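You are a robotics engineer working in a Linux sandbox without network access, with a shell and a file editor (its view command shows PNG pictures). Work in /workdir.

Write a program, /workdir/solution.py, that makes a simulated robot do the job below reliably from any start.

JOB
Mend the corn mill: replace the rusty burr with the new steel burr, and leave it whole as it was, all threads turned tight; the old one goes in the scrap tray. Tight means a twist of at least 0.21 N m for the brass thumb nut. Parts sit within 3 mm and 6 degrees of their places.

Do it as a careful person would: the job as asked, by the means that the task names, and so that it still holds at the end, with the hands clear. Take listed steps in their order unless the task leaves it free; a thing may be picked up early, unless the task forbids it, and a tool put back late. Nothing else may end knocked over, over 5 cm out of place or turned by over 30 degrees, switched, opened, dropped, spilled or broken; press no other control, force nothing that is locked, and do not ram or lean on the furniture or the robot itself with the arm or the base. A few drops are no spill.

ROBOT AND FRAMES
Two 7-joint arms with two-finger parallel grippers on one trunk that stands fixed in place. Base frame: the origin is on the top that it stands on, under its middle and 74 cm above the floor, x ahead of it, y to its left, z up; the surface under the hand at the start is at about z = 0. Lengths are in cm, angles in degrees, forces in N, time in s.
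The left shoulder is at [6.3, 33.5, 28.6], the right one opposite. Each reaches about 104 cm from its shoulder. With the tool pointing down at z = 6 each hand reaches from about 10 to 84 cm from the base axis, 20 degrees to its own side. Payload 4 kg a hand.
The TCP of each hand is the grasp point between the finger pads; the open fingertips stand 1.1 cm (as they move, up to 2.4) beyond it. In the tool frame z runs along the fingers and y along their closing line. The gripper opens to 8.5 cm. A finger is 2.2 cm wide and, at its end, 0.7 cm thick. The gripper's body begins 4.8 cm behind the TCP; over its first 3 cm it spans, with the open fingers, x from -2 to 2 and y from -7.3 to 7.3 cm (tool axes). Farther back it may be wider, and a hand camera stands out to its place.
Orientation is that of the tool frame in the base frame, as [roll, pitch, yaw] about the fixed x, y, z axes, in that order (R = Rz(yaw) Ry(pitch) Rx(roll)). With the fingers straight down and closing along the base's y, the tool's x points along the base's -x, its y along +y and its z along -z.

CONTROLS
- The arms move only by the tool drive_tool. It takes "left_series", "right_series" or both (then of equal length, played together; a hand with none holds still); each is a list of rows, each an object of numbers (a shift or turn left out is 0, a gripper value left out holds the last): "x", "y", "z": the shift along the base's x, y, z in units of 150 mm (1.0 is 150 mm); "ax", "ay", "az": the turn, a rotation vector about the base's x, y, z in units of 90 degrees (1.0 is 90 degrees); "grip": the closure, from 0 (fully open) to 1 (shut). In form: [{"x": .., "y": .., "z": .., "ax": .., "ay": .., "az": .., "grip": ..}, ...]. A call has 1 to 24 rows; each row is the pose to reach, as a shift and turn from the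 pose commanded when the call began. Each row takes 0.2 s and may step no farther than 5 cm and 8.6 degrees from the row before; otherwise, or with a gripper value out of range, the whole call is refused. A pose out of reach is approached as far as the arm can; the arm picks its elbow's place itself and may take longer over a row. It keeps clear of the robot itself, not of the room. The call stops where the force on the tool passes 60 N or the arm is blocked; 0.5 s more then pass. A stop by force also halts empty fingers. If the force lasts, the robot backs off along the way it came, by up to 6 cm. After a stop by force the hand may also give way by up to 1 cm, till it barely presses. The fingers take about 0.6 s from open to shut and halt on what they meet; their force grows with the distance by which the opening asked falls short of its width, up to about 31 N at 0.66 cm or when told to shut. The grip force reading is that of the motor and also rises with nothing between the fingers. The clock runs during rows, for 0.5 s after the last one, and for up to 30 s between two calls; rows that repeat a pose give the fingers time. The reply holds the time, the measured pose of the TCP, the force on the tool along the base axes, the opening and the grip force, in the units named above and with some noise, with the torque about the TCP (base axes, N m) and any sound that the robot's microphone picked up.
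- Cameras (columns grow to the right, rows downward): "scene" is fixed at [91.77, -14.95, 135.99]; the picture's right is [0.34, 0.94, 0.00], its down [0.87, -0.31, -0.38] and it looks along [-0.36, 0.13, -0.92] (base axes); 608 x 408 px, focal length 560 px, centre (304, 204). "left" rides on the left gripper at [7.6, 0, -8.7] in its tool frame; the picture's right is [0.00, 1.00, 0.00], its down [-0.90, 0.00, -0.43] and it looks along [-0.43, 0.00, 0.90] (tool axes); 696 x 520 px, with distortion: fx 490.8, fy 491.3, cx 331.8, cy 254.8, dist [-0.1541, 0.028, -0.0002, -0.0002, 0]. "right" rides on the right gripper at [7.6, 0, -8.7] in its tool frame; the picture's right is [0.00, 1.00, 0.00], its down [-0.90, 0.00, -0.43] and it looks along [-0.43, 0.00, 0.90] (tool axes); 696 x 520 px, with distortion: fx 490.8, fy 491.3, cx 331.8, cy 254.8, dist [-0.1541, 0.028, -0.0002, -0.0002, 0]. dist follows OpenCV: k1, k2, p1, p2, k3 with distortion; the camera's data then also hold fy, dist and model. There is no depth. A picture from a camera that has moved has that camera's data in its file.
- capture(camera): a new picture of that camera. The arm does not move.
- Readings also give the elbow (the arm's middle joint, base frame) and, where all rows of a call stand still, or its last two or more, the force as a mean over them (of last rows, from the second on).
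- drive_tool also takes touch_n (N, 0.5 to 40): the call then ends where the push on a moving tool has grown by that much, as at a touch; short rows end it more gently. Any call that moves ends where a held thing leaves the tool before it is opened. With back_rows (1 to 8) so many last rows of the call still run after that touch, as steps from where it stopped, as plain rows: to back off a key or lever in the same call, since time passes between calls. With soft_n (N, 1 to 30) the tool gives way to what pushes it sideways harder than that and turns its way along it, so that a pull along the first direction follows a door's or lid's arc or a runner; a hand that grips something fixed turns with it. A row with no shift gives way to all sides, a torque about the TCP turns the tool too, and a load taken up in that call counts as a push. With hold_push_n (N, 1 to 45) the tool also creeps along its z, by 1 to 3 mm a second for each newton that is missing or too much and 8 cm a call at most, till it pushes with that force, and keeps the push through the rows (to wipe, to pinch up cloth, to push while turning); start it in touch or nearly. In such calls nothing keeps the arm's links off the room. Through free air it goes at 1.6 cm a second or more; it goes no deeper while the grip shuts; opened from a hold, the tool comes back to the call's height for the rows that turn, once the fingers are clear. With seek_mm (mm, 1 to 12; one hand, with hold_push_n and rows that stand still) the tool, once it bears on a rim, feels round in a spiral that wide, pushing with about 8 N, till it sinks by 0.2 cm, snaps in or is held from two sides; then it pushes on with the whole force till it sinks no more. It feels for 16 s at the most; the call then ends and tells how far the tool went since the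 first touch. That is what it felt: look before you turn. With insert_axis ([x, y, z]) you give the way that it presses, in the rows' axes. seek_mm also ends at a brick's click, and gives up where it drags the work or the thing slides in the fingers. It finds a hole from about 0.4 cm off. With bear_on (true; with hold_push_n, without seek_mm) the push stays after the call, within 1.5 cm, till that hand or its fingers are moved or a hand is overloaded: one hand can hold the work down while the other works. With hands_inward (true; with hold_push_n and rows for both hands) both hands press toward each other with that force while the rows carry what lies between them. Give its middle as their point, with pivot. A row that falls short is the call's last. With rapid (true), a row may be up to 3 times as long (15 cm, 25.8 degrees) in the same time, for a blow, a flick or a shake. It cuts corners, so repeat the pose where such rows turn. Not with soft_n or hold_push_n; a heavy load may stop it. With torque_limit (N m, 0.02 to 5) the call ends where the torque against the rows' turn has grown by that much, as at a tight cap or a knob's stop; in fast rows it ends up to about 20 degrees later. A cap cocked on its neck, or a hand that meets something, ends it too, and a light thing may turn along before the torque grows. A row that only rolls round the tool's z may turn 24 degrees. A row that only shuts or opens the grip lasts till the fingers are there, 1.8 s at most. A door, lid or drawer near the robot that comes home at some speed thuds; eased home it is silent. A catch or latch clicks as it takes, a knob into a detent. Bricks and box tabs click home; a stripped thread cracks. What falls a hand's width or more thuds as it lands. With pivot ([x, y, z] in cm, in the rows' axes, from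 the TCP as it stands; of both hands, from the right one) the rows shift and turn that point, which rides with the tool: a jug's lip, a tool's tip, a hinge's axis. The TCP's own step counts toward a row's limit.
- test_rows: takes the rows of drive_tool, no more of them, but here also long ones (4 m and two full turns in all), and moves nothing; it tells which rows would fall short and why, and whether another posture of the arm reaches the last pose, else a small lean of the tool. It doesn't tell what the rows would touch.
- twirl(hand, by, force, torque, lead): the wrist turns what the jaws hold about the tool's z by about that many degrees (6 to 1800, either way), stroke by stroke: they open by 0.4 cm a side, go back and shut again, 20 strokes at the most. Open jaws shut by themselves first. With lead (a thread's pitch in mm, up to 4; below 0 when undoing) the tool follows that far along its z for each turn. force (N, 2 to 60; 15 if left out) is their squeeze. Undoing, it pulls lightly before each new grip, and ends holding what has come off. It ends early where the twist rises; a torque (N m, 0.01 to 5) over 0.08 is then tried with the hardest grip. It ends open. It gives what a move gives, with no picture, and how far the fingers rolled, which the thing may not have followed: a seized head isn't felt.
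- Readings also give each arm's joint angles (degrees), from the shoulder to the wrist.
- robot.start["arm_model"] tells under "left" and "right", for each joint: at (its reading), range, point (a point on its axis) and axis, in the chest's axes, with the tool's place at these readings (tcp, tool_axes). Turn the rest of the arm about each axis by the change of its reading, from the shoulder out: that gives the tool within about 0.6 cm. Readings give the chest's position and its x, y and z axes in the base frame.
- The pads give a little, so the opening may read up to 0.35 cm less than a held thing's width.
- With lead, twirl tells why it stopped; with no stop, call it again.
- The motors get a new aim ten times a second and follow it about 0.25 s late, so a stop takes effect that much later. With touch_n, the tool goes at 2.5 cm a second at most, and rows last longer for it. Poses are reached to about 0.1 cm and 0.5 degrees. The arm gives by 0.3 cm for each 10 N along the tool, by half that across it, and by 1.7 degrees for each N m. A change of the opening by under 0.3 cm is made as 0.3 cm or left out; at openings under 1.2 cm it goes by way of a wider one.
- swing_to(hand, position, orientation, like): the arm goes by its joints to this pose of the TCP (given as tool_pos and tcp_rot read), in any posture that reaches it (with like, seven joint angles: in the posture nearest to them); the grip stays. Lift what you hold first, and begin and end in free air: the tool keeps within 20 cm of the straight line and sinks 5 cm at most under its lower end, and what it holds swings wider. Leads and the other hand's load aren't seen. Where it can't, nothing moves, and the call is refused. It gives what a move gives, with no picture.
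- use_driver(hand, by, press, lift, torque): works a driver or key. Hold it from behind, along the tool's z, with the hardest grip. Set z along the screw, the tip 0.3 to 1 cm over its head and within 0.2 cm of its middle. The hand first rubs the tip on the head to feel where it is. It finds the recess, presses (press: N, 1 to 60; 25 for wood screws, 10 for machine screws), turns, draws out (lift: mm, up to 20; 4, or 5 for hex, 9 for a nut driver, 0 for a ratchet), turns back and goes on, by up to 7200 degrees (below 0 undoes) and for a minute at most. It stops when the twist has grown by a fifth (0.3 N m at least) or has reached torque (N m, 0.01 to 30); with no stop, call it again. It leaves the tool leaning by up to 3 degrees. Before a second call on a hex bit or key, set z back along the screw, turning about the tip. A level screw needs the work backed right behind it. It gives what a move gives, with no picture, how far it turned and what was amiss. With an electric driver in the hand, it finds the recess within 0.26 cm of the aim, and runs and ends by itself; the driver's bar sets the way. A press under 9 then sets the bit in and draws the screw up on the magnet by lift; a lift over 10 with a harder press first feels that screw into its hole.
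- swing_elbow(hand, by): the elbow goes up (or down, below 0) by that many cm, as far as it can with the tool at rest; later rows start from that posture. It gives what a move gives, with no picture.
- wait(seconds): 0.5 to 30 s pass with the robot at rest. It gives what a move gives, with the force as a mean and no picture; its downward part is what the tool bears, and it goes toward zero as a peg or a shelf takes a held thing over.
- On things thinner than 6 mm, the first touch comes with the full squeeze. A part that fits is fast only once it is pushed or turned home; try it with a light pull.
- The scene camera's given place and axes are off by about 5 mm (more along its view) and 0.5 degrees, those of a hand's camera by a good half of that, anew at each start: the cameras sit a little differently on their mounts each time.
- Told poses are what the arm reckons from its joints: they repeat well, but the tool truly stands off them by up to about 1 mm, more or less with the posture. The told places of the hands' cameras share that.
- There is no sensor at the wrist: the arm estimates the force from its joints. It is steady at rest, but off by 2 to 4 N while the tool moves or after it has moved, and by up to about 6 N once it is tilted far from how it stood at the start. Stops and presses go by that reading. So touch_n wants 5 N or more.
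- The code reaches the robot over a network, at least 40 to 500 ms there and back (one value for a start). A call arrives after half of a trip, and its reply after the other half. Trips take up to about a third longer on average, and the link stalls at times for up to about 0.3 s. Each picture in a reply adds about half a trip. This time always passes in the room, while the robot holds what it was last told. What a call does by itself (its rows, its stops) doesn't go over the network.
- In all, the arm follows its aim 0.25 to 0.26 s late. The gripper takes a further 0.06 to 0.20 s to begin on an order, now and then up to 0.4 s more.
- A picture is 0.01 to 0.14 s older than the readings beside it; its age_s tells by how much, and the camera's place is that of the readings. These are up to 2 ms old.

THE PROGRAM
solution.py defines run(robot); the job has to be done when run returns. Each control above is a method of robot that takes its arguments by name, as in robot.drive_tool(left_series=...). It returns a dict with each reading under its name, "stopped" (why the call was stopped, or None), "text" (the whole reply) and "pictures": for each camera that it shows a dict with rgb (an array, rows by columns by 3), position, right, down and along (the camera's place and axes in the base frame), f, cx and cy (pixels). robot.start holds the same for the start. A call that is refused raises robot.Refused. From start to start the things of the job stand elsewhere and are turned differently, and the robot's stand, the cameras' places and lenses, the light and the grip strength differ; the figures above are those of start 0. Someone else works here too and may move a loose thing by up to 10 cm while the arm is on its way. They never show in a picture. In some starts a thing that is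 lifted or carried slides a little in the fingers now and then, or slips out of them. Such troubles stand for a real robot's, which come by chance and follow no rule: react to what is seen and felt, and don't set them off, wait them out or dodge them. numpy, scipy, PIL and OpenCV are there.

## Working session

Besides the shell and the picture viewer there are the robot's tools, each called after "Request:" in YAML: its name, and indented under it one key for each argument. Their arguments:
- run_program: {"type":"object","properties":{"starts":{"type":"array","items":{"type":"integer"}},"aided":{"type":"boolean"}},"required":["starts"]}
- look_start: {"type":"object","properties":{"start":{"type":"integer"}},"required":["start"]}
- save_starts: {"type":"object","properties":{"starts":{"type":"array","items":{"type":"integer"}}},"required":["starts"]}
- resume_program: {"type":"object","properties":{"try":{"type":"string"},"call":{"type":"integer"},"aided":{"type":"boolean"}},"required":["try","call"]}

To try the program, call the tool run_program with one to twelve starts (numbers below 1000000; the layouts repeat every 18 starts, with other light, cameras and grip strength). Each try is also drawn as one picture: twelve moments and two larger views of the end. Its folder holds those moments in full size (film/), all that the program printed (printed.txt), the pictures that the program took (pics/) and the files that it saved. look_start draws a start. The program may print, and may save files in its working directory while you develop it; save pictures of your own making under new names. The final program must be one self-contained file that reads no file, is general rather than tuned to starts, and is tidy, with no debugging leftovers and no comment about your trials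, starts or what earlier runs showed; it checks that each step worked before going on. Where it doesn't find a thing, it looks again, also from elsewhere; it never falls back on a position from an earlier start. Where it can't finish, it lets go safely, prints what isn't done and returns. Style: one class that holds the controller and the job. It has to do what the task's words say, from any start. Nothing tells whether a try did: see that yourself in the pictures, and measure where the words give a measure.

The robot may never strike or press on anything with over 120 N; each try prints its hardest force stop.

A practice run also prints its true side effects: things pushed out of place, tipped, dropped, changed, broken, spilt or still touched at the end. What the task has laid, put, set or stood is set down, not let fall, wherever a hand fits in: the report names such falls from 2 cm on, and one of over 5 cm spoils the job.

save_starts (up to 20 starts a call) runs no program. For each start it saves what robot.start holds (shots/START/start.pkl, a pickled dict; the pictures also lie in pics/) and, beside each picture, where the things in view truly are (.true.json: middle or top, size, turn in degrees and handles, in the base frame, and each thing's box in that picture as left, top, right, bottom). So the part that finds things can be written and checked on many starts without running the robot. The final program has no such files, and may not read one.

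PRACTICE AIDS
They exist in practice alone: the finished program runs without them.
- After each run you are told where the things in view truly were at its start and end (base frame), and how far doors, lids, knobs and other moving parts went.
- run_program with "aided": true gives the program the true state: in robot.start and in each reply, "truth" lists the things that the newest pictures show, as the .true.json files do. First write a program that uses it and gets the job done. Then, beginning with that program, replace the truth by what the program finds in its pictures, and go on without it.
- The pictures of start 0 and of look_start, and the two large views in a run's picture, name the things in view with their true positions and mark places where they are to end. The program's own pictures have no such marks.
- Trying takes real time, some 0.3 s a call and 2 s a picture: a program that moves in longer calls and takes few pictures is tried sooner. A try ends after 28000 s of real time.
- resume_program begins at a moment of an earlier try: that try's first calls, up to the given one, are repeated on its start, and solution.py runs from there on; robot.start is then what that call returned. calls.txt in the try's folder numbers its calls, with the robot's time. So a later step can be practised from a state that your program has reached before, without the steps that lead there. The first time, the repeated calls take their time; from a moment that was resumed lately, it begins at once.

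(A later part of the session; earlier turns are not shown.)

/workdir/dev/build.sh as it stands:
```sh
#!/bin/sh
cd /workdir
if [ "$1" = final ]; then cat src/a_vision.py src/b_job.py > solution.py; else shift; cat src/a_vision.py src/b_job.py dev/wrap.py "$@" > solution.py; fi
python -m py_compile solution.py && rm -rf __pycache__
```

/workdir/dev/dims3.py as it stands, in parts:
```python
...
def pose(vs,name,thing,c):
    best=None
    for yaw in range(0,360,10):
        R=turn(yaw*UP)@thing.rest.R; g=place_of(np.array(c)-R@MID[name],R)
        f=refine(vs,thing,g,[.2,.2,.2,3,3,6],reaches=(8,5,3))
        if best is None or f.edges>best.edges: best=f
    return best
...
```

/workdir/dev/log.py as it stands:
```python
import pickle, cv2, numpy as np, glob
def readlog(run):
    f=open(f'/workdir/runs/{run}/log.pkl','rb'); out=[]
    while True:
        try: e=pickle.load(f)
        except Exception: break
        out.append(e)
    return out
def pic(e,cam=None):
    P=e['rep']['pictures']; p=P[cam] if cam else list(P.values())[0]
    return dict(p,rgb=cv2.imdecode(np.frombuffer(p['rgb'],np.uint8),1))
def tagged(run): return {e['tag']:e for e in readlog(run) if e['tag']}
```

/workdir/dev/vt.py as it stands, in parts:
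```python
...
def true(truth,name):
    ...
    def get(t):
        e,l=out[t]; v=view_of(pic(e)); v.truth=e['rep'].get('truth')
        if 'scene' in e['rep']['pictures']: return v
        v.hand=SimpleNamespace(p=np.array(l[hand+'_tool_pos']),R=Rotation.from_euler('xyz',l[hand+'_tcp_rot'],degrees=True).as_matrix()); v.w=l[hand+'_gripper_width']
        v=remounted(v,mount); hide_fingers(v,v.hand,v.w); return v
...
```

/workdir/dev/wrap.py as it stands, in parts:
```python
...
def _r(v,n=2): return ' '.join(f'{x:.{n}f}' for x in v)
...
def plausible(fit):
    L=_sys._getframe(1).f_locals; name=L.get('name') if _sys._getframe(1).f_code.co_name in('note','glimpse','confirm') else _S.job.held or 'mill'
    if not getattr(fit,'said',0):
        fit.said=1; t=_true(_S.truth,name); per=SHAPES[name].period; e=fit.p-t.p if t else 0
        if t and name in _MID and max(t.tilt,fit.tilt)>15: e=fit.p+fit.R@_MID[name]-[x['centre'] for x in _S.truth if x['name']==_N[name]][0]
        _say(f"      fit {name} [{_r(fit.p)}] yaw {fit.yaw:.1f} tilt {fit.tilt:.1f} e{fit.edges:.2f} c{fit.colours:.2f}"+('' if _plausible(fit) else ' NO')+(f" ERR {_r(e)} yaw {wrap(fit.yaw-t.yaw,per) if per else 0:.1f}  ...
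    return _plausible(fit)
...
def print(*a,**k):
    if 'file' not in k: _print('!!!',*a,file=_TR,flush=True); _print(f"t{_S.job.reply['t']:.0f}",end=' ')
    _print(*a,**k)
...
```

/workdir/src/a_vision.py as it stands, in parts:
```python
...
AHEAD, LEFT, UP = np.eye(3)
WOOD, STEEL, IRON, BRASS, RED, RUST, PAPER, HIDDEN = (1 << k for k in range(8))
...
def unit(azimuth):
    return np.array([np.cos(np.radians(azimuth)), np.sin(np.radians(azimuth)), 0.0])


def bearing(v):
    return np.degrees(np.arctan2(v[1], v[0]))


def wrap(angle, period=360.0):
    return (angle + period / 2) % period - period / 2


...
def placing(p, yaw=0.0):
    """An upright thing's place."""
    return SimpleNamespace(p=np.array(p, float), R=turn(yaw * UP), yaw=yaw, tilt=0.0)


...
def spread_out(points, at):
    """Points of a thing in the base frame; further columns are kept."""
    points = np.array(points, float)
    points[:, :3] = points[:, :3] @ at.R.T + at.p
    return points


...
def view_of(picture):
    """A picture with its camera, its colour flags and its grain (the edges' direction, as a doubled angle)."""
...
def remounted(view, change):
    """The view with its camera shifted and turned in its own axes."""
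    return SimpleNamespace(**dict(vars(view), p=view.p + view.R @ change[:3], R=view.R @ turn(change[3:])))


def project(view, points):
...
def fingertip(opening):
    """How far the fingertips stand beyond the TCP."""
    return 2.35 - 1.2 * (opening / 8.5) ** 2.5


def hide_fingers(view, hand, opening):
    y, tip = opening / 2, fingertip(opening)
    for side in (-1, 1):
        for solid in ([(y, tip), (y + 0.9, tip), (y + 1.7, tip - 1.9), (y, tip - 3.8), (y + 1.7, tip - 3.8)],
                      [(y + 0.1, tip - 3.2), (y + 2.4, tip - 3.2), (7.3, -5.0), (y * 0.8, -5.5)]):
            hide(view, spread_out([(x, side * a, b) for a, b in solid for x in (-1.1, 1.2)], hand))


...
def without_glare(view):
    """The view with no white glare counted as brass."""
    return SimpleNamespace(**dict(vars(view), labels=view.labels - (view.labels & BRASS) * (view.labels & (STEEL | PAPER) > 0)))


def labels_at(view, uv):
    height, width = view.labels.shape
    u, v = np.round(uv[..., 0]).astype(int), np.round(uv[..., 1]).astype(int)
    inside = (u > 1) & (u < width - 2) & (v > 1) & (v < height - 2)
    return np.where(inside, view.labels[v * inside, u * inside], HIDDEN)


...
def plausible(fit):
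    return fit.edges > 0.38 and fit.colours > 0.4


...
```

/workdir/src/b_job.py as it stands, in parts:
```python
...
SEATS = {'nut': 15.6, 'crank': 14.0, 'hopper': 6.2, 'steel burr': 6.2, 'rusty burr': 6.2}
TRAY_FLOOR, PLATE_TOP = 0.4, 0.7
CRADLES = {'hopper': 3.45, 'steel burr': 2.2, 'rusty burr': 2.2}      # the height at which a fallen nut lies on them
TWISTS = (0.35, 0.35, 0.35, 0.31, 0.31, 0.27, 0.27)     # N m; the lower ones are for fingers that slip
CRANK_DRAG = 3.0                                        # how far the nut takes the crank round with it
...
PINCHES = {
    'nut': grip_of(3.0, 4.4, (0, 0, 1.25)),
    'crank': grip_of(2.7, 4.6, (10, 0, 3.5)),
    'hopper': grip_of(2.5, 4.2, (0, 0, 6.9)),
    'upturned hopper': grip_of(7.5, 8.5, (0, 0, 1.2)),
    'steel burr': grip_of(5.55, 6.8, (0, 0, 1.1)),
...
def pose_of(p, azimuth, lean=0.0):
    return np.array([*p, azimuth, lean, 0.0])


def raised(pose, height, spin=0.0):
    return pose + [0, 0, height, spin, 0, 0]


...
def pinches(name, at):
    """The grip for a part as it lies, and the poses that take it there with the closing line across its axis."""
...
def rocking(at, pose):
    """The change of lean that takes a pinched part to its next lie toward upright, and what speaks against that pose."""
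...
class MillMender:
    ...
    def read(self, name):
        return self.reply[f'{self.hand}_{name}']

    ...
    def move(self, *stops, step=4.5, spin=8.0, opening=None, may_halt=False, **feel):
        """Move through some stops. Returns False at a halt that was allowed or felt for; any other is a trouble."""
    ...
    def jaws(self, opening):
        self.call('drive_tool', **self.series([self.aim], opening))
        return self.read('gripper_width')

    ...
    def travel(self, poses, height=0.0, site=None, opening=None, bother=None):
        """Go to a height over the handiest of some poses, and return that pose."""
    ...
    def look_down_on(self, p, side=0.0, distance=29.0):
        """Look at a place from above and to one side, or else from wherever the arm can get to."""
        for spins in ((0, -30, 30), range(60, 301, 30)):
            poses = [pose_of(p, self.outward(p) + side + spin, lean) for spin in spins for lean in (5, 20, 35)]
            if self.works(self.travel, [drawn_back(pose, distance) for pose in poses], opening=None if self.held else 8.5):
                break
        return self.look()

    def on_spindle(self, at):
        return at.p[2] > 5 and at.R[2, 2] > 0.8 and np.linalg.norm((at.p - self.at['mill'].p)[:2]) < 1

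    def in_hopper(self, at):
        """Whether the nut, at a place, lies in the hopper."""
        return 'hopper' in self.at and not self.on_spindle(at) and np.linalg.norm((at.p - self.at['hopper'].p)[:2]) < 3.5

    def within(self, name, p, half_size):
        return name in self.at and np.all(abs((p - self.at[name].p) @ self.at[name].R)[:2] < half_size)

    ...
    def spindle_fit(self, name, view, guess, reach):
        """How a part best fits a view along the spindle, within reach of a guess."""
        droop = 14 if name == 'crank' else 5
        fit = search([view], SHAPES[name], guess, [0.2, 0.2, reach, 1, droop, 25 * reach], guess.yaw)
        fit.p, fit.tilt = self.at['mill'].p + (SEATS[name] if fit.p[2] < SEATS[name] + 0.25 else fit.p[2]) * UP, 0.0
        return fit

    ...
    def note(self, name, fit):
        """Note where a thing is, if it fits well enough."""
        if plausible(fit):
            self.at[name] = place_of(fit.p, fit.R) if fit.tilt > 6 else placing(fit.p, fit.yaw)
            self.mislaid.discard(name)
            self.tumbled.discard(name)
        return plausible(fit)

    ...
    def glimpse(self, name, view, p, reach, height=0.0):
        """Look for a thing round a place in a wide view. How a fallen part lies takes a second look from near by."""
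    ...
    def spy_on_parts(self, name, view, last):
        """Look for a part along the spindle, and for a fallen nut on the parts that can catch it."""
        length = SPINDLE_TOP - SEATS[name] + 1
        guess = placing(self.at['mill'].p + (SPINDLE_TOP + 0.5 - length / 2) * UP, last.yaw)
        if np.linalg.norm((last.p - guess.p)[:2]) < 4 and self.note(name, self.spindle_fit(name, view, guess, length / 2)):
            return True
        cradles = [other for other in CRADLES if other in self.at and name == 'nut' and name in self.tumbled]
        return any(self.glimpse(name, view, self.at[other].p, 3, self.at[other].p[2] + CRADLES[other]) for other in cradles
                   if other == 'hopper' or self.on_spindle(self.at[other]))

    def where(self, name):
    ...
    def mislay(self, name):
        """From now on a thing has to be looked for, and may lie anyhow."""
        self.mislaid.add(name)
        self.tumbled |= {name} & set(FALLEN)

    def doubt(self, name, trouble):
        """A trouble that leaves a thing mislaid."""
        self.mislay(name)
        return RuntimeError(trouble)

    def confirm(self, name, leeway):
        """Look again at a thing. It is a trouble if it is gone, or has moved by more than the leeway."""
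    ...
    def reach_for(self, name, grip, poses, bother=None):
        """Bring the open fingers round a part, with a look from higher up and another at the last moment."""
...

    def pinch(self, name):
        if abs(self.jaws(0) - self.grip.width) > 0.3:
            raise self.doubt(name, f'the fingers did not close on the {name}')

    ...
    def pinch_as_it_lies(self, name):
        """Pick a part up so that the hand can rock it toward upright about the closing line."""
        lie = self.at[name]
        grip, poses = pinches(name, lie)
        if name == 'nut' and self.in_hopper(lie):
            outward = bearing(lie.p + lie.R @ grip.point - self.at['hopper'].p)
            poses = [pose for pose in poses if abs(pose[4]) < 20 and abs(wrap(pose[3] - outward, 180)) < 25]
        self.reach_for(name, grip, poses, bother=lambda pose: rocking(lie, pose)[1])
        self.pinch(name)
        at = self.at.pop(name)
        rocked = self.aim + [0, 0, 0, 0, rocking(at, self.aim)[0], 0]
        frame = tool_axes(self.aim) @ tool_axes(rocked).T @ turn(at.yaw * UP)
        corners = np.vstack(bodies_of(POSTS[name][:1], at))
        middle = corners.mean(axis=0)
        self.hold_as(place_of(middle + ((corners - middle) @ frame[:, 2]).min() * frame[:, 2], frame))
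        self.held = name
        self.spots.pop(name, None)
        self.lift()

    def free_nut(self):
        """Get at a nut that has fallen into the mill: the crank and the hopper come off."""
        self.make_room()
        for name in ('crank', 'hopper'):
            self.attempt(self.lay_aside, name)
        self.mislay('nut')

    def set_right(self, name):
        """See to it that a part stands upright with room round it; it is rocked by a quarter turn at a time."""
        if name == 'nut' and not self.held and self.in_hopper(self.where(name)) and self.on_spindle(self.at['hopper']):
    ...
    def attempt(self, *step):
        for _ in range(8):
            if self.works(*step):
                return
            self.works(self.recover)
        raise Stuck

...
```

```bash
cd /workdir && cat >> src/a_vision.py <<'EOF'


def brass_near(view, p, reach):
    """The middle of the brass that lies level with a place and within reach of it, or None if there is too little."""
    grid = np.mgrid[-reach:reach:0.2, -reach:reach:0.2, 0:1].reshape(3, -1).T
    grid = grid[np.linalg.norm(grid, axis=1) < reach] + p
    brass = grid[labels_at(without_glare(view), project(view, grid)) & BRASS > 0]
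    if len(brass):
        brass = brass[np.linalg.norm(brass - np.median(brass, axis=0), axis=1) < 2]
    return brass.mean(axis=0) if len(brass) > 30 else None
EOF
cat > dev/t_blob.py <<'EOF'
from vt import *
import os
runs=sorted(r for r in os.listdir('/workdir/runs') if r[:3] in sys.argv[2].split(','))[int(sys.argv[1])::2]
for run in runs:
    last=None; pos=[]; neg=[]
    for e in readlog(run):
        r=e['rep']
        if 't' in r: last=r
        if not r.get('pictures') or 'scene' in r['pictures'] or not r.get('truth') or 'look_down_on' not in e['tag']: continue
        h=true(r['truth'],'hopper'); N_=[x for x in r['truth'] if x['name']=='brass thumb nut']
        if not h or h.tilt>10: continue
        hand=list(r['pictures'])[0]; v=remounted(view_of(pic(e)),e['mount']); hide_fingers(v,SimpleNamespace(p=np.array(last[hand+'_tool_pos']),R=Rotation.from_euler('xyz',last[hand+'_tcp_rot'],degrees=True).as_matrix()),last[hand+'_gripper_width'])
        b=brass_near(v,h.p+4.4*UP,4.4); c=np.array(N_[0]['centre'])-h.p if N_ else None
        inside=c is not None and np.hypot(*c[:2])<4 and 2<c[2]<6
        obl=np.degrees(np.arctan2(np.hypot(*(v.p-h.p)[:2]),v.p[2]-h.p[2]-4.4))
        if inside: pos.append(f"{e['n']}:o{obl:.0f} "+('MISS' if b is None else f"a{wrap(bearing(b-h.p)-bearing(c)):.0f} r{np.hypot(*(b-h.p)[:2])-np.hypot(*c[:2]):.1f}"))
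        else: neg.append('' if b is None else f"{e['n']}:FALSE{None if c is None else c.round(0)}")
    print(run,' | '.join(pos[:14]),'NEG',len(neg),*[x for x in neg if x],flush=True)
EOF
cd dev; (OMP_NUM_THREADS=1 python t_blob.py 0 014,015,016,017,018,013 > /tmp/sc0.txt & OMP_NUM_THREADS=1 python t_blob.py 1 014,015,016,017,018,013 > /tmp/sc1.txt; wait); sort /tmp/sc0.txt /tmp/sc1.txt | cut -c1-330
```

```text
013_start48  NEG 4
013_start49  NEG 53
013_start50  NEG 14 141:FALSE[ 22. -17.   1.]
013_start51  NEG 0
013_start52  NEG 6
013_start53  NEG 4
013_start54  NEG 16
013_start55  NEG 14
013_start56  NEG 12
013_start57  NEG 93
013_start58  NEG 8
013_start59  NEG 4
018_start60  NEG 12 63:FALSE[7. 1. 9.] 72:FALSE[7. 1. 9.] 82:FALSE[7. 1. 9.]
018_start61 56:o10 a-4 r0.2 | 58:o6 a-2 r0.2 | 60:o13 a-2 r0.4 | 62:o11 a-4 r0.2 | 64:o13 a-2 r0.3 | 66:o7 a-2 r0.2 | 69:o5 a-4 r0.5 | 71:o17 a-0 r0.3 | 73:o18 a-1 r0.3 | 76:o41 MISS | 78:o31 a1 r0.4 | 80:o16 a1 r0.3 | 82:o15 a0 r0.3 | 84:o36 a25 r-0.3 NEG 0
018_start62 56:o27 a8 r-0.3 | 58:o22 a5 r-0.2 | 95:o31 a-4 r-0.4 | 97:o9 a-3 r-0.0 NEG 6
018_start63 114:o9 a-6 r0.3 | 152:o30 a-1 r-0.3 | 154:o15 a-2 r-0.2 | 226:o6 a5 r0.3 | 228:o14 a-2 r0.1 | 265:o26 a-11 r0.3 | 267:o16 a-1 r0.0 | 274:o9 a1 r0.2 | 276:o15 a1 r0.0 | 278:o9 a3 r0.1 | 280:o15 a0 r0.1 | 283:o7 a-1 r0.2 | 285:o14 a-2 r0.2 | 292:o8 a0 r0.1 NEG 23 57:FALSE[ 4. -0.  9.] 59:FALSE[ 4. -0.  9.] 61:FALSE[ 4.
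018_start64 57:o8 a-4 r-0.1 | 59:o6 a-1 r-0.0 | 95:o24 a-19 r0.2 | 97:o29 MISS | 101:o30 MISS | 108:o39 a-22 r0.2 | 113:o8 a4 r0.1 | 118:o7 a3 r0.0 | 120:o10 a4 r0.1 | 125:o7 a3 r0.1 | 127:o10 a5 r0.1 | 132:o7 a2 r0.1 | 134:o10 a2 r0.1 | 139:o7 a3 r0.0 NEG 2
018_start65 56:o9 a-3 r0.1 | 58:o7 a-2 r0.5 | 60:o7 a-4 r0.5 | 62:o9 a3 r0.1 | 64:o7 a-2 r0.5 | 66:o8 a-4 r0.5 | 69:o50 MISS | 71:o10 a-2 r0.1 | 73:o8 a4 r0.3 | 96:o20 MISS | 98:o43 MISS | 112:o36 a-5 r0.2 | 114:o52 MISS | 133:o26 a5 r0.1 NEG 0
018_start66 56:o15 a3 r0.1 | 58:o5 a-4 r0.3 | 60:o10 a2 r0.0 | 174:o13 a5 r-0.2 | 176:o9 a3 r-0.1 | 214:o28 a-1 r0.2 | 216:o5 a3 r0.2 NEG 6
018_start67  NEG 0
018_start68 56:o10 a-14 r0.1 | 58:o12 a-19 r0.3 | 60:o7 a-13 r0.1 | 62:o12 a-12 r0.2 | 64:o5 a-12 r0.2 | 66:o5 a-12 r0.2 | 69:o32 a25 r0.2 | 71:o5 a-19 r0.5 | 74:o52 MISS | 76:o30 a-11 r0.3 | 78:o13 a-15 r0.1 | 80:o41 a17 r-0.0 | 82:o16 a-17 r0.2 | 84:o2 a-14 r0.2 NEG 0
018_start69 57:o13 a-1 r-0.1 | 59:o5 a-3 r0.3 | 99:o28 a-1 r0.2 | 101:o5 a-1 r0.1 | 174:o14 a-1 r-0.4 | 176:o7 a-1 r0.0 | 178:o8 a-1 r0.1 | 180:o26 a-2 r-0.3 | 182:o9 a-1 r-0.3 | 184:o9 a-0 r-0.1 NEG 2
018_start70 93:o3 a2 r-0.1 | 95:o15 a1 r-0.2 NEG 11
018_start72 56:o22 a-4 r0.3 | 58:o14 a-7 r0.3 | 60:o17 a-0 r0.4 | 62:o26 a-1 r0.1 | 64:o16 a-8 r0.4 | 67:o63 MISS | 69:o19 a18 r-0.1 | 72:o33 MISS | 74:o38 a18 r0.1 | 76:o16 a-6 r0.2 | 78:o18 a-3 r0.2 | 80:o34 MISS | 82:o36 MISS | 84:o5 a-3 r0.5 NEG 0
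```

```bash
cd /workdir && python - <<'EOF'
p='src/a_vision.py'; s=open(p).read()
s=s[:s.index('def brass_near')]+'''def nut_in(views, hopper):
    """How a nut that lies anyhow in the hopper fits some views; that goes by its colour alone."""
    grid = np.mgrid[-4.4:4.5:0.2, -4.4:4.5:0.2, 4.4:5].reshape(3, -1).T
    grid = grid[np.hypot(*grid.T[:2]) < 4.4] + hopper.p
    brass = np.any([labels_at(without_glare(view), project(view, grid)) & BRASS for view in views], axis=0)
    covered = (np.linalg.norm(grid[:, None] - grid[brass], axis=2) < 1.8).sum(axis=1)
    middle = grid[covered == covered.max()].mean(axis=0)
    return SimpleNamespace(**vars(placing(middle - 0.9 * UP)), edges=1.0, colours=covered.max() / 75)
'''
open(p,'w').write(s)
p='src/b_job.py'; s=open(p).read()
def rep(a,b,n=1):
    global s
    assert s.count(a)==n,(a,s.count(a))
    s=s.replace(a,b)
rep("""TRAY_FLOOR, PLATE_TOP = 0.4, 0.7
CRADLES = {'hopper': 3.45, 'steel burr': 2.2, 'rusty burr': 2.2}      # the height at which a fallen nut lies on them
""","""TRAY_FLOOR, PLATE_TOP, SPOKES_TOP = 0.4, 0.7, 3.45
CRADLES = {'crank': (5, 0, 0.5), 'steel burr': (0, 0, 2.2), 'rusty burr': (0, 0, 2.2)}      # where a nut can come to lie
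""")
rep("""        return 'hopper' in self.at and not self.on_spindle(at) and np.linalg.norm((at.p - self.at['hopper'].p)[:2]) < 3.5
""","""        return self.within('hopper', at.p, (5, 5)) and 2 < at.p[2] - self.at['hopper'].p[2] < 7
""")
rep('''        if np.linalg.norm((last.p - guess.p)[:2]) < 4 and self.note(name, self.spindle_fit(name, view, guess, length / 2)):
            return True
        cradles = [other for other in CRADLES if other in self.at and name == 'nut' and name in self.tumbled]
        return any(self.glimpse(name, view, self.at[other].p, 3, self.at[other].p[2] + CRADLES[other]) for other in cradles
                   if other == 'hopper' or self.on_spindle(self.at[other]))
''','''        fit = self.spindle_fit(name, view, guess, length / 2)
        if np.linalg.norm((last.p - guess.p)[:2]) < 4 and self.note(name, fit):
            return True
        if name != 'nut' or name not in self.tumbled or fit.colours > 0.3:
            return False
        cradles = [spread_out([point], self.at[other])[0] for other, point in CRADLES.items()
                   if other in self.at and self.on_spindle(self.at[other])]
        return (any(self.glimpse(name, view, p, 3.3, p[2]) for p in cradles)
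                or 'hopper' in self.at and self.note(name, nut_in([view], self.at['hopper'])))
''')
rep('''    def pinch(self, name):''','''    def reach_into_hopper(self):
        """Bring the fingers round the nut in the hopper, astride the hub and as deep as they go."""
        views = [self.look_down_on(self.at['hopper'].p + 4 * UP, side) for side in (-45, 45)]
        hopper = self.confirm('hopper', 1)
        if not self.note('nut', nut_in(views, hopper)):
            raise self.doubt('nut', 'the nut is not in the hopper')
        self.grip, out = PINCHES['nut'], (self.at['nut'].p - hopper.p)[:2]
        p = hopper.p + np.clip(np.linalg.norm(out) - 0.7, 1.5, 2.3) * unit(bearing(out)) + (SPOKES_TOP + fingertip(3)) * UP
        grasp = self.travel([pose_of(p, bearing(out) + side) for side in (0, 180)], 7, p, 4.1)
        self.confirm('hopper', 1)
        self.move(raised(grasp, 2.5))
        for opening in (4.1, 3.4):
            self.jaws(opening)
            self.move(grasp, step=0.4, touch_n=7)

    def pinch(self, name):''')
rep('''        lie = self.at[name]
        grip, poses = pinches(name, lie)
        if name == 'nut' and self.in_hopper(lie):
            outward = bearing(lie.p + lie.R @ grip.point - self.at['hopper'].p)
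            poses = [pose for pose in poses if abs(pose[4]) < 20 and abs(wrap(pose[3] - outward, 180)) < 25]
        self.reach_for(name, grip, poses, bother=lambda pose: rocking(lie, pose)[1])
''','''        lie = self.at[name]
        if name == 'nut' and self.in_hopper(lie):
            self.reach_into_hopper()
        else:
            self.reach_for(name, *pinches(name, lie), bother=lambda pose: rocking(lie, pose)[1])
''')
rep('''            self.attempt(self.lay_aside, name)
        self.mislay('nut')
''','''            self.attempt(self.lay_aside, name)
        hopper = self.at['hopper']
        if not self.note('nut', nut_in([self.look_down_on(hopper.p + 4 * UP)], hopper)):
            self.mislay('nut')
''')
open(p,'w').write(s)
p='dev/t_blob.py'; s=open(p).read()
rep("b=brass_near(v,h.p+4.4*UP,4.4);","b=nut_in([v],h); b=b.p if plausible(b) else None;")
open(p,'w').write(s)
p='dev/wrap.py'; s=open(p).read()
rep("(' mount '+_r(fit.x[6:]) if fit.x[6:].any() else '')","(' mount '+_r(fit.x[6:]) if hasattr(fit,'x') and fit.x[6:].any() else '')")
open(p,'w').write(s)
EOF
cd dev; (OMP_NUM_THREADS=1 python t_blob.py 0 018 > /tmp/sc0.txt & OMP_NUM_THREADS=1 python t_blob.py 1 018 > /tmp/sc1.txt; wait); sort /tmp/sc0.txt /tmp/sc1.txt | cut -c1-300; cd ..; sh dev/build.sh dev; python dev/dry.py 1 | tail -2
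```

```text
018_start60  NEG 12 63:FALSE[7. 1. 9.] 72:FALSE[7. 1. 9.] 82:FALSE[7. 1. 9.]
018_start61 56:o10 a-3 r0.2 | 58:o6 a-2 r0.2 | 60:o13 a-1 r0.3 | 62:o11 a-2 r0.2 | 64:o13 a-0 r0.3 | 66:o7 a-1 r0.2 | 69:o5 a-4 r0.3 | 71:o17 a1 r0.2 | 73:o18 a1 r0.3 | 76:o41 MISS | 78:o31 a1 r0.3 | 80:o16 a1 r0.3 | 82:o15 a1 r0.3 | 84:o36 a23 r-0.2 NEG 0
018_start62 56:o27 a8 r-0.2 | 58:o22 a3 r-0.3 | 95:o31 a-1 r-0.4 | 97:o9 a-3 r-0.1 NEG 6
018_start63 114:o9 a-4 r0.2 | 152:o30 a-0 r-0.2 | 154:o15 a-2 r-0.2 | 226:o6 a3 r0.1 | 228:o14 a-2 r0.0 | 265:o26 a-6 r0.1 | 267:o16 a-2 r0.0 | 274:o9 a1 r0.3 | 276:o15 a1 r0.0 | 278:o9 a1 r0.1 | 280:o15 a0 r-0.0 | 283:o7 a2 r0.2 | 285:o14 a-2 r0.1 | 292:o8 a2 r0.2 NEG 23 57:FALSE[ 4. -0.  9.] 59:FA
018_start64 57:o8 a-4 r-0.2 | 59:o6 a-2 r-0.2 | 95:o24 a-12 r-0.1 | 97:o29 MISS | 101:o30 MISS | 108:o39 a-21 r0.3 | 113:o8 a4 r-0.1 | 118:o7 a3 r-0.0 | 120:o10 a5 r-0.0 | 125:o7 a4 r-0.2 | 127:o10 a5 r-0.1 | 132:o7 a3 r-0.1 | 134:o10 a1 r-0.1 | 139:o7 a3 r-0.0 NEG 2
018_start65 56:o9 a2 r0.4 | 58:o7 a-5 r-0.1 | 60:o7 a-3 r0.1 | 62:o9 a4 r0.2 | 64:o7 a-1 r-0.0 | 66:o8 a-6 r0.1 | 69:o50 MISS | 71:o10 a-1 r0.1 | 73:o8 a0 r0.0 | 96:o20 MISS | 98:o43 MISS | 112:o36 a-12 r0.1 | 114:o52 MISS | 133:o26 a5 r0.3 NEG 0
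018_start66 56:o15 a7 r-0.1 | 58:o5 a1 r-0.1 | 60:o10 a2 r-0.2 | 174:o13 a6 r-0.2 | 176:o9 a3 r-0.1 | 214:o28 a-2 r0.1 | 216:o5 a3 r0.1 NEG 6
018_start67  NEG 0
018_start68 56:o10 a-14 r0.1 | 58:o12 a-16 r0.2 | 60:o7 a-12 r0.1 | 62:o12 a-12 r0.1 | 64:o5 a-11 r0.2 | 66:o5 a-11 r0.2 | 69:o32 a24 r0.1 | 71:o5 a-19 r0.6 | 74:o52 MISS | 76:o30 a-7 r0.2 | 78:o13 a-14 r0.1 | 80:o41 a20 r-0.3 | 82:o16 a-16 r0.1 | 84:o2 a-13 r0.2 NEG 0
018_start69 57:o13 a-2 r-0.1 | 59:o5 a-3 r0.1 | 99:o28 a-4 r-0.0 | 101:o5 a0 r-0.2 | 174:o14 a0 r-0.4 | 176:o7 a-4 r-0.2 | 178:o8 a-4 r-0.3 | 180:o26 a-4 r-0.4 | 182:o9 a0 r-0.4 | 184:o9 a2 r-0.2 NEG 2
018_start70 93:o3 a4 r-0.4 | 95:o15 a2 r-0.3 NEG 11
018_start72 56:o22 a-2 r0.3 | 58:o14 a-4 r0.2 | 60:o17 a0 r0.3 | 62:o26 a3 r0.1 | 64:o16 a-5 r0.2 | 67:o63 MISS | 69:o19 a1 r0.1 | 72:o33 MISS | 74:o38 a13 r0.1 | 76:o16 a-1 r0.1 | 78:o18 a0 r0.0 | 80:o34 MISS | 82:o36 MISS | 84:o5 a-0 r0.4 NEG 0
t342 The mill is mended.
t342 cpu 8
```

```bash
cd /workdir && sh dev/build.sh dev dev/x_nut.py
```

```text
(no output)
```

Request:
run_program:
  starts: [60,61,63,64,65,67,68,69,72,73,74,75]
  aided: true

```text
start 60: the program ran to its end; ended at 555 s after 306 calls; force stops 0; side effects: none; picture: runs/019_start60/film.png
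truly, at the start (base frame, cm): steel burr middle [67.1, -35.2, 1.1], turned -121.0 degrees; mill hopper middle [53.0, -27.0, 10.0], turned 0.0 degrees; mill crank middle [57.9, -27.0, 16.7], turned 0.0 degrees; brass thumb nut middle [53.0, -27.0, 16.5], turned 0.0 degrees; rusty burr middle [53.0, -27.0, 7.3], turned 0.0 degrees; scrap top [83.5, -18.6, 0.4], turned -30.0 degrees; leaflet middle [55.3, 10.6, 13.3], turned 19.0 degrees
truly, at the end (base frame, cm): steel burr middle [67.1, -35.2, 1.1], turned -121.0 degrees; mill hopper middle [53.1, -27.0, 10.0], turned 0.0 degrees; mill crank middle [58.1, -27.0, 16.4], turned 0.0 degrees; brass thumb nut middle [67.8, -26.0, 0.9], turned 85.0 degrees; rusty burr middle [53.0, -27.0, 7.3], turned 0.0 degrees; scrap top [83.5, -18.6, 0.4], turned -30.0 degrees
t154 Trouble: dropped nut
t245 RESULT 0 True  100s [([41.9, -36.5, 0.9], 0)]
t265 Trouble: dropped nut
t549 Trouble: the arm finds no way there
t550 Trouble: the arm finds no way there
t551 Trouble: the arm finds no way there
t552 Trouble: the arm finds no way there
t553 Trouble: the arm finds no way there
t554 Trouble: the arm finds no way there
t555 Trouble: the arm finds no way there
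t555 RESULT 1 False  310s [([67.8, -26.0, 0.9], 0)]
t555 end

start 61: the program ran to its end; ended at 299 s after 120 calls; force stops 0; side effects: cm nut on the floor; picture: runs/019_start61/film.png
truly, at the start (base frame, cm): steel burr middle [58.7, -28.4, 1.1], turned -14.0 degrees; mill hopper middle [43.0, -27.0, 10.0], turned 0.0 degrees; mill crank middle [47.9, -27.0, 16.7], turned 0.0 degrees; brass thumb nut middle [43.0, -27.0, 16.5], turned 0.0 degrees; rusty burr middle [43.0, -27.0, 7.3], turned 0.0 degrees; scrap top [74.9, -29.9, 0.4], turned -37.0 degrees; leaflet middle [53.1, 7.0, 13.3], turned -14.0 degrees
truly, at the end (base frame, cm): steel burr middle [58.7, -28.4, 1.1], turned -14.0 degrees; mill hopper middle [43.0, -27.1, 10.0], turned 0.0 degrees; mill crank middle [48.1, -27.0, 16.4], turned 0.0 degrees; brass thumb nut middle [149.1, -292.6, -72.4], turned 125.0 degrees; rusty burr middle [43.0, -27.0, 7.3], turned 0.0 degrees; scrap top [74.9, -29.9, 0.4], turned -37.0 degrees; leaflet middle [53.1, 7.0, 13.3], turned -14.0 degrees
t133 Trouble: dropped nut
t198 Trouble: the arm finds no way there
t212 Trouble: the nut is nowhere to be seen
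t284 Trouble: the arm finds no way there
t298 Trouble: the nut is nowhere to be seen
t298 Trouble: the nut is nowhere to be seen
t298 Trouble: the nut is nowhere to be seen
t298 Trouble: the nut is nowhere to be seen
t298 Trouble: the nut is nowhere to be seen
t298 Trouble: the nut is nowhere to be seen
t298 RESULT 0 False  171s [([149.1, -292.6, -72.4], 90)]
t298 end

start 63: the program ran to its end; ended at 302 s after 112 calls; force stops 0; side effects: cm nut on the floor; picture: runs/019_start63/film.png
truly, at the start (base frame, cm): steel burr middle [57.8, -27.8, 1.1], turned 33.0 degrees; mill hopper middle [43.0, -27.0, 10.0], turned 0.0 degrees; mill crank middle [47.9, -27.0, 16.7], turned 0.0 degrees; brass thumb nut middle [43.0, -27.0, 16.5], turned 0.0 degrees; rusty burr middle [43.0, -27.0, 7.3], turned 0.0 degrees; scrap top [73.1, -32.3, 0.4], turned 3.0 degrees; leaflet middle [45.5, 4.6, 13.3], turned -20.0 degrees
truly, at the end (base frame, cm): steel burr middle [57.8, -27.8, 1.1], turned 33.0 degrees; mill hopper middle [43.0, -27.0, 10.0], turned 0.0 degrees; mill crank middle [48.0, -26.9, 16.4], turned 2.0 degrees; brass thumb nut middle [-56.7, -182.1, -72.4], turned -11.0 degrees; rusty burr middle [43.0, -27.0, 7.3], turned 0.0 degrees; scrap top [73.1, -32.3, 0.4], turned 3.0 degrees; leaflet middle [45.5, 4.6, 13.3], turned -20.0 degrees
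t145 Trouble: dropped nut
t211 Trouble: the arm finds no way there
t225 Trouble: the nut is nowhere to be seen
t289 Trouble: the arm finds no way there
t302 Trouble: the nut is nowhere to be seen
t302 Trouble: the nut is nowhere to be seen
t302 Trouble: the nut is nowhere to be seen
t302 Trouble: the nut is nowhere to be seen
t302 Trouble: the nut is nowhere to be seen
t302 Trouble: the nut is nowhere to be seen
t302 RESULT 0 False  166s [([-56.7, -182.1, -72.4], 90)]
t302 end

start 64: the program ran to its end; ended at 330 s after 211 calls; force stops 0; side effects: none; picture: runs/019_start64/film.png
truly, at the start (base frame, cm): steel burr middle [26.2, -12.5, 1.1], turned -32.0 degrees; mill hopper middle [17.0, -17.0, 10.0], turned 90.0 degrees; mill crank middle [17.0, -12.1, 16.7], turned 90.0 degrees; brass thumb nut middle [17.0, -17.0, 16.5], turned 90.0 degrees; rusty burr middle [17.0, -17.0, 7.3], turned 90.0 degrees; scrap top [14.6, 9.8, 0.4], turned -79.0 degrees
truly, at the end (base frame, cm): steel burr middle [26.2, -12.5, 1.1], turned -32.0 degrees; mill hopper middle [29.7, -26.1, 3.8], turned 86.0 degrees; mill crank middle [28.0, 0.8, 2.7], turned 90.0 degrees; brass thumb nut middle [27.5, -25.9, 3.3], turned -96.0 degrees; rusty burr middle [17.0, -17.0, 7.3], turned 90.0 degrees; scrap tray middle [14.6, 9.8, 1.3], turned -79.0 degrees
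t135 Trouble: dropped nut
t236 Trouble: the nut is not where it was
t250 Trouble: the nut is not where it was
t265 Trouble: the nut is not where it was
t280 Trouble: the nut is not where it was
t295 Trouble: the nut is not where it was
t311 Trouble: the nut is not where it was
t327 Trouble: the nut is not where it was
t330 RESULT 0 False  199s [([27.5, -25.9, 3.3], 90)]
t330 end

start 65: the program ran to its end; ended at 545 s after 341 calls; force stops 0; side effects: none; picture: runs/019_start65/film.png
truly, at the start (base frame, cm): steel burr middle [48.0, -36.3, 1.1], turned 92.0 degrees; mill hopper middle [43.0, -27.0, 10.0], turned 0.0 degrees; mill crank middle [47.9, -27.0, 16.7], turned 0.0 degrees; brass thumb nut middle [43.0, -27.0, 16.5], turned 0.0 degrees; rusty burr middle [43.0, -27.0, 7.3], turned 0.0 degrees; scrap top [70.1, -22.5, 0.4], turned 34.0 degrees; leaflet middle [49.8, 13.7, 13.3], turned 18.0 degrees
truly, at the end (base frame, cm): steel burr middle [48.0, -36.3, 1.1], turned 92.0 degrees; mill hopper middle [43.0, -27.0, 10.0], turned 0.0 degrees; mill crank middle [47.9, -27.2, 16.7], turned -2.0 degrees; brass thumb nut middle [43.0, -27.0, 16.5], turned -83.0 degrees; rusty burr middle [43.0, -27.0, 7.3], turned 0.0 degrees; scrap top [70.1, -22.5, 0.4], turned 34.0 degrees; scrap tray middle [70.1, -22.5, 1.3], turned 34.0 degrees; leaflet middle [49.8, 13.7, 13.3], turned 18.0 degrees
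t128 Trouble: dropped nut
t253 RESULT 0 True  129s [([58.7, -28.9, 0.9], 0)]
t325 Trouble: dropped nut
t490 RESULT 1 True  237s [([43.0, -27.0, 17.3], 0)]
t544 end

start 67: the program ran to its end; ended at 463 s after 253 calls; force stops 0; side effects: cm nut on the floor; picture: runs/019_start67/film.png
truly, at the start (base frame, cm): steel burr middle [21.0, -2.7, 1.1], turned 166.0 degrees; mill hopper middle [17.0, -17.0, 10.0], turned 90.0 degrees; mill crank middle [17.0, -12.1, 16.7], turned 90.0 degrees; brass thumb nut middle [17.0, -17.0, 16.5], turned 90.0 degrees; scrap top [16.3, 15.7, 0.4], turned 77.0 degrees
truly, at the end (base frame, cm): steel burr middle [21.0, -2.7, 1.1], turned 166.0 degrees; mill hopper middle [-0.1, -15.9, 3.8], turned 21.0 degrees; mill crank middle [28.0, -5.1, 2.7], turned 90.0 degrees; rusty burr middle [17.0, -17.0, 7.3], turned 90.0 degrees; scrap top [16.3, 15.7, 0.4], turned 77.0 degrees; leaflet middle [-17.0, -30.6, 13.3], turned 104.0 degrees
t144 Trouble: dropped nut
t282 Trouble: the nut has slipped out of the fingers
t285 Trouble: the arm fell short
t367 Trouble: the arm finds no way there
t370 Trouble: the nut is nowhere to be seen
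t454 Trouble: the arm finds no way there
t458 Trouble: the nut is nowhere to be seen
t462 Trouble: the nut is nowhere to be seen
t463 Trouble: the nut is nowhere to be seen
t463 Trouble: the nut is nowhere to be seen
t463 Trouble: the nut is nowhere to be seen
t463 RESULT 0 False  324s []
t463 end

start 68: the program ran to its end; ended at 529 s after 382 calls; force stops 0; side effects: none; picture: runs/019_start68/film.png
truly, at the start (base frame, cm): steel burr middle [53.5, -34.3, 1.1], turned -46.0 degrees; mill hopper middle [43.0, -27.0, 10.0], turned 0.0 degrees; mill crank middle [47.9, -27.0, 16.7], turned 0.0 degrees; brass thumb nut middle [43.0, -27.0, 16.5], turned 0.0 degrees; rusty burr middle [43.0, -27.0, 7.3], turned 0.0 degrees; scrap top [68.0, -16.9, 0.4], turned 137.0 degrees; leaflet middle [44.4, 15.5, 13.3], turned 10.0 degrees
truly, at the end (base frame, cm): steel burr middle [53.5, -34.3, 1.1], turned -46.0 degrees; mill hopper middle [43.0, -27.1, 10.0], turned 0.0 degrees; mill crank middle [48.1, -27.0, 16.4], turned 0.0 degrees; brass thumb nut middle [55.9, -26.0, 0.9], turned 67.0 degrees; rusty burr middle [43.0, -27.0, 7.3], turned 0.0 degrees; scrap top [68.0, -16.9, 0.4], turned 137.0 degrees
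t131 Trouble: dropped nut
t254 RESULT 0 True  128s [([56.1, -22.2, 0.9], 0)]
t324 Trouble: dropped nut
t524 Trouble: the arm finds no way there
t525 Trouble: the arm finds no way there
t526 Trouble: the arm finds no way there
t526 Trouble: the arm finds no way there
t527 Trouble: the arm finds no way there
t528 Trouble: the arm finds no way there
t529 Trouble: the arm finds no way there
t529 RESULT 1 False  275s [([55.9, -26.0, 0.9], 0)]
t529 end

start 69: the program ran to its end; ended at 732 s after 426 calls; force stops 0; side effects: none; picture: runs/019_start69/film.png
truly, at the start (base frame, cm): steel burr middle [58.4, -11.1, 1.1], turned 154.0 degrees; mill hopper middle [53.0, -27.0, 10.0], turned 0.0 degrees; mill crank middle [57.9, -27.0, 16.7], turned 0.0 degrees; brass thumb nut middle [53.0, -27.0, 16.5], turned 0.0 degrees; rusty burr middle [53.0, -27.0, 7.3], turned 0.0 degrees; scrap top [78.3, -21.5, 0.4], turned -19.0 degrees; leaflet middle [61.4, 10.9, 13.3], turned 7.0 degrees
truly, at the end (base frame, cm): steel burr middle [58.4, -11.1, 1.1], turned 154.0 degrees; mill hopper middle [53.0, -27.0, 10.0], turned 0.0 degrees; mill crank middle [57.9, -27.2, 16.7], turned -2.0 degrees; brass thumb nut middle [53.0, -27.0, 16.5], turned 41.0 degrees; rusty burr middle [53.0, -27.0, 7.3], turned 0.0 degrees; scrap top [78.3, -21.5, 0.4], turned -19.0 degrees; scrap tray middle [78.3, -21.5, 1.3], turned -19.0 degrees; leaflet middle [61.4, 10.9, 13.3], turned 7.0 degrees
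t148 Trouble: dropped nut
t263 RESULT 0 True  123s [([65.7, -18.4, 0.9], 0)]
t350 Trouble: dropped nut
t448 Trouble: the nut has slipped out of the fingers
t676 RESULT 1 True  412s [([53.0, -27.0, 17.3], 0)]
t731 end

start 72: the program ran to its end; ended at 599 s after 393 calls; force stops 0; side effects: none; picture: runs/019_start72/film.png
truly, at the start (base frame, cm): steel burr middle [43.7, 14.8, 1.1], turned 132.0 degrees; mill hopper middle [42.4, -2.8, 10.0], turned 45.0 degrees; mill crank middle [45.9, 0.7, 16.7], turned 45.0 degrees; brass thumb nut middle [42.4, -2.8, 16.5], turned 45.0 degrees; rusty burr middle [42.4, -2.8, 7.3], turned 45.0 degrees; scrap top [62.1, 19.4, 0.4], turned 50.0 degrees; leaflet middle [21.2, 18.6, 13.3], turned 36.0 degrees
truly, at the end (base frame, cm): steel burr middle [43.7, 14.8, 1.1], turned 132.0 degrees; mill hopper middle [23.7, -6.8, 3.8], turned 81.0 degrees; mill crank middle [56.2, 3.0, 2.7], turned 105.0 degrees; brass thumb nut middle [24.4, -9.5, 4.7], turned 102.0 degrees; rusty burr middle [42.4, -2.8, 7.3], turned 45.0 degrees; scrap top [62.1, 19.4, 0.4], turned 50.0 degrees; leaflet middle [21.2, 18.6, 13.3], turned 36.0 degrees
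t145 Trouble: dropped nut
t260 RESULT 0 True  121s [([34.5, 5.8, 0.9], 0)]
t339 Trouble: the nut does not sit right in the fingers
t369 Trouble: the nut does not sit right in the fingers
t405 Trouble: dropped nut
t497 Trouble: the fingers did not close on the nut
t522 Trouble: the fingers did not close on the nut
t547 Trouble: the fingers did not close on the nut
t572 Trouble: the fingers did not close on the nut
t596 Trouble: the fingers did not close on the nut
t598 RESULT 1 False  338s [([24.1, -9.4, 4.8], 89)]
t598 end

start 73: the program ran to its end; ended at 359 s after 258 calls; force stops 0; side effects: none; picture: runs/019_start73/film.png
truly, at the start (base frame, cm): steel burr middle [50.7, -37.2, 1.1], turned 46.0 degrees; mill hopper middle [43.0, -27.0, 10.0], turned 0.0 degrees; mill crank middle [47.9, -27.0, 16.7], turned 0.0 degrees; brass thumb nut middle [43.0, -27.0, 16.5], turned 0.0 degrees; rusty burr middle [43.0, -27.0, 7.3], turned 0.0 degrees; scrap top [69.5, -23.3, 0.4], turned -31.0 degrees; leaflet middle [46.1, 15.1, 13.3], turned 12.0 degrees
truly, at the end (base frame, cm): steel burr middle [50.7, -37.2, 1.1], turned 46.0 degrees; mill hopper middle [42.2, -15.6, 3.8], turned -7.0 degrees; mill crank middle [56.0, -11.0, 2.7], turned 90.0 degrees; brass thumb nut middle [42.1, -13.5, 1.5], turned 177.0 degrees; rusty burr middle [43.0, -27.0, 7.3], turned 0.0 degrees; scrap top [69.5, -23.3, 0.4], turned -31.0 degrees; leaflet middle [46.1, 15.1, 13.3], turned 12.0 degrees; scrap tray middle [69.5, -23.3, 1.3], turned -31.0 degrees
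t135 Trouble: dropped nut
t220 Trouble: the fingers did not close on the nut
t243 Trouble: the fingers did not close on the nut
t266 Trouble: the fingers did not close on the nut
t288 Trouble: the fingers did not close on the nut
t310 Trouble: the fingers did not close on the nut
t335 Trouble: the fingers did not close on the nut
t356 Trouble: the fingers did not close on the nut
t359 RESULT 0 False  228s [([42.1, -12.6, 1.5], 90)]
t359 end

start 74: the program ran to its end; ended at 623 s after 323 calls; force stops 0; side effects: none; picture: runs/019_start74/film.png
truly, at the start (base frame, cm): steel burr middle [40.7, 13.4, 1.1], turned -77.0 degrees; mill hopper middle [49.5, 4.2, 10.0], turned 45.0 degrees; mill crank middle [53.0, 7.7, 16.7], turned 45.0 degrees; brass thumb nut middle [49.5, 4.2, 16.5], turned 45.0 degrees; rusty burr middle [49.5, 4.2, 7.3], turned 45.0 degrees; scrap top [68.2, 19.8, 0.4], turned 69.0 degrees; leaflet middle [21.5, 17.8, 13.3], turned 41.0 degrees
truly, at the end (base frame, cm): steel burr middle [40.7, 13.4, 1.1], turned -77.0 degrees; mill hopper middle [49.5, 4.3, 10.0], turned 45.0 degrees; mill crank middle [53.0, 7.6, 16.7], turned 43.0 degrees; brass thumb nut middle [49.5, 4.2, 16.5], turned 114.0 degrees; rusty burr middle [49.5, 4.2, 7.3], turned 45.0 degrees; scrap top [68.2, 19.8, 0.4], turned 69.0 degrees; scrap tray middle [68.2, 19.8, 1.3], turned 69.0 degrees; leaflet middle [21.5, 17.8, 13.3], turned 41.0 degrees
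t147 Trouble: the nut has slipped out of the fingers
t178 RESULT 0 True  32s [([34.5, 7.3, 0.9], 0)]
t196 Trouble: dropped nut
t258 Trouble: the hopper has slipped out of the fingers
t279 Trouble: the hopper has slipped out of the fingers
t319 Trouble: the nut has slipped out of the fingers
t564 RESULT 1 True  386s [([49.5, 4.2, 17.3], 0)]
t623 end

start 75: the program ran to its end; ended at 679 s after 354 calls; force stops 0; side effects: none; picture: runs/019_start75/film.png
truly, at the start (base frame, cm): steel burr middle [55.3, 2.9, 1.1], turned -92.0 degrees; mill hopper middle [42.4, -2.8, 10.0], turned 45.0 degrees; mill crank middle [45.9, 0.7, 16.7], turned 45.0 degrees; brass thumb nut middle [42.4, -2.8, 16.5], turned 45.0 degrees; rusty burr middle [42.4, -2.8, 7.3], turned 45.0 degrees; scrap top [67.4, 15.9, 0.4], turned 83.0 degrees; leaflet middle [25.2, 15.7, 13.3], turned 50.0 degrees
truly, at the end (base frame, cm): steel burr middle [55.3, 2.9, 1.1], turned -92.0 degrees; mill hopper middle [42.4, -2.8, 10.0], turned -75.0 degrees; mill crank middle [46.0, 0.5, 16.7], turned 43.0 degrees; brass thumb nut middle [42.4, -2.8, 16.5], turned 117.0 degrees; rusty burr middle [42.4, -2.8, 7.3], turned 45.0 degrees; scrap top [67.4, 15.9, 0.4], turned 83.0 degrees; leaflet middle [25.2, 15.7, 13.3], turned 50.0 degrees; scrap tray middle [67.4, 15.9, 1.3], turned 83.0 degrees
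t150 Trouble: dropped nut
t214 RESULT 0 True  72s [([57.5, -3.8, 0.9], 0)]
t222 Trouble: the nut has moved
t244 Trouble: dropped nut
t391 Trouble: the hopper has slipped out of the fingers
t415 Trouble: the hopper has slipped out of the fingers
t603 RESULT 1 True  389s [([42.4, -2.8, 17.3], 0)]
t678 end
```

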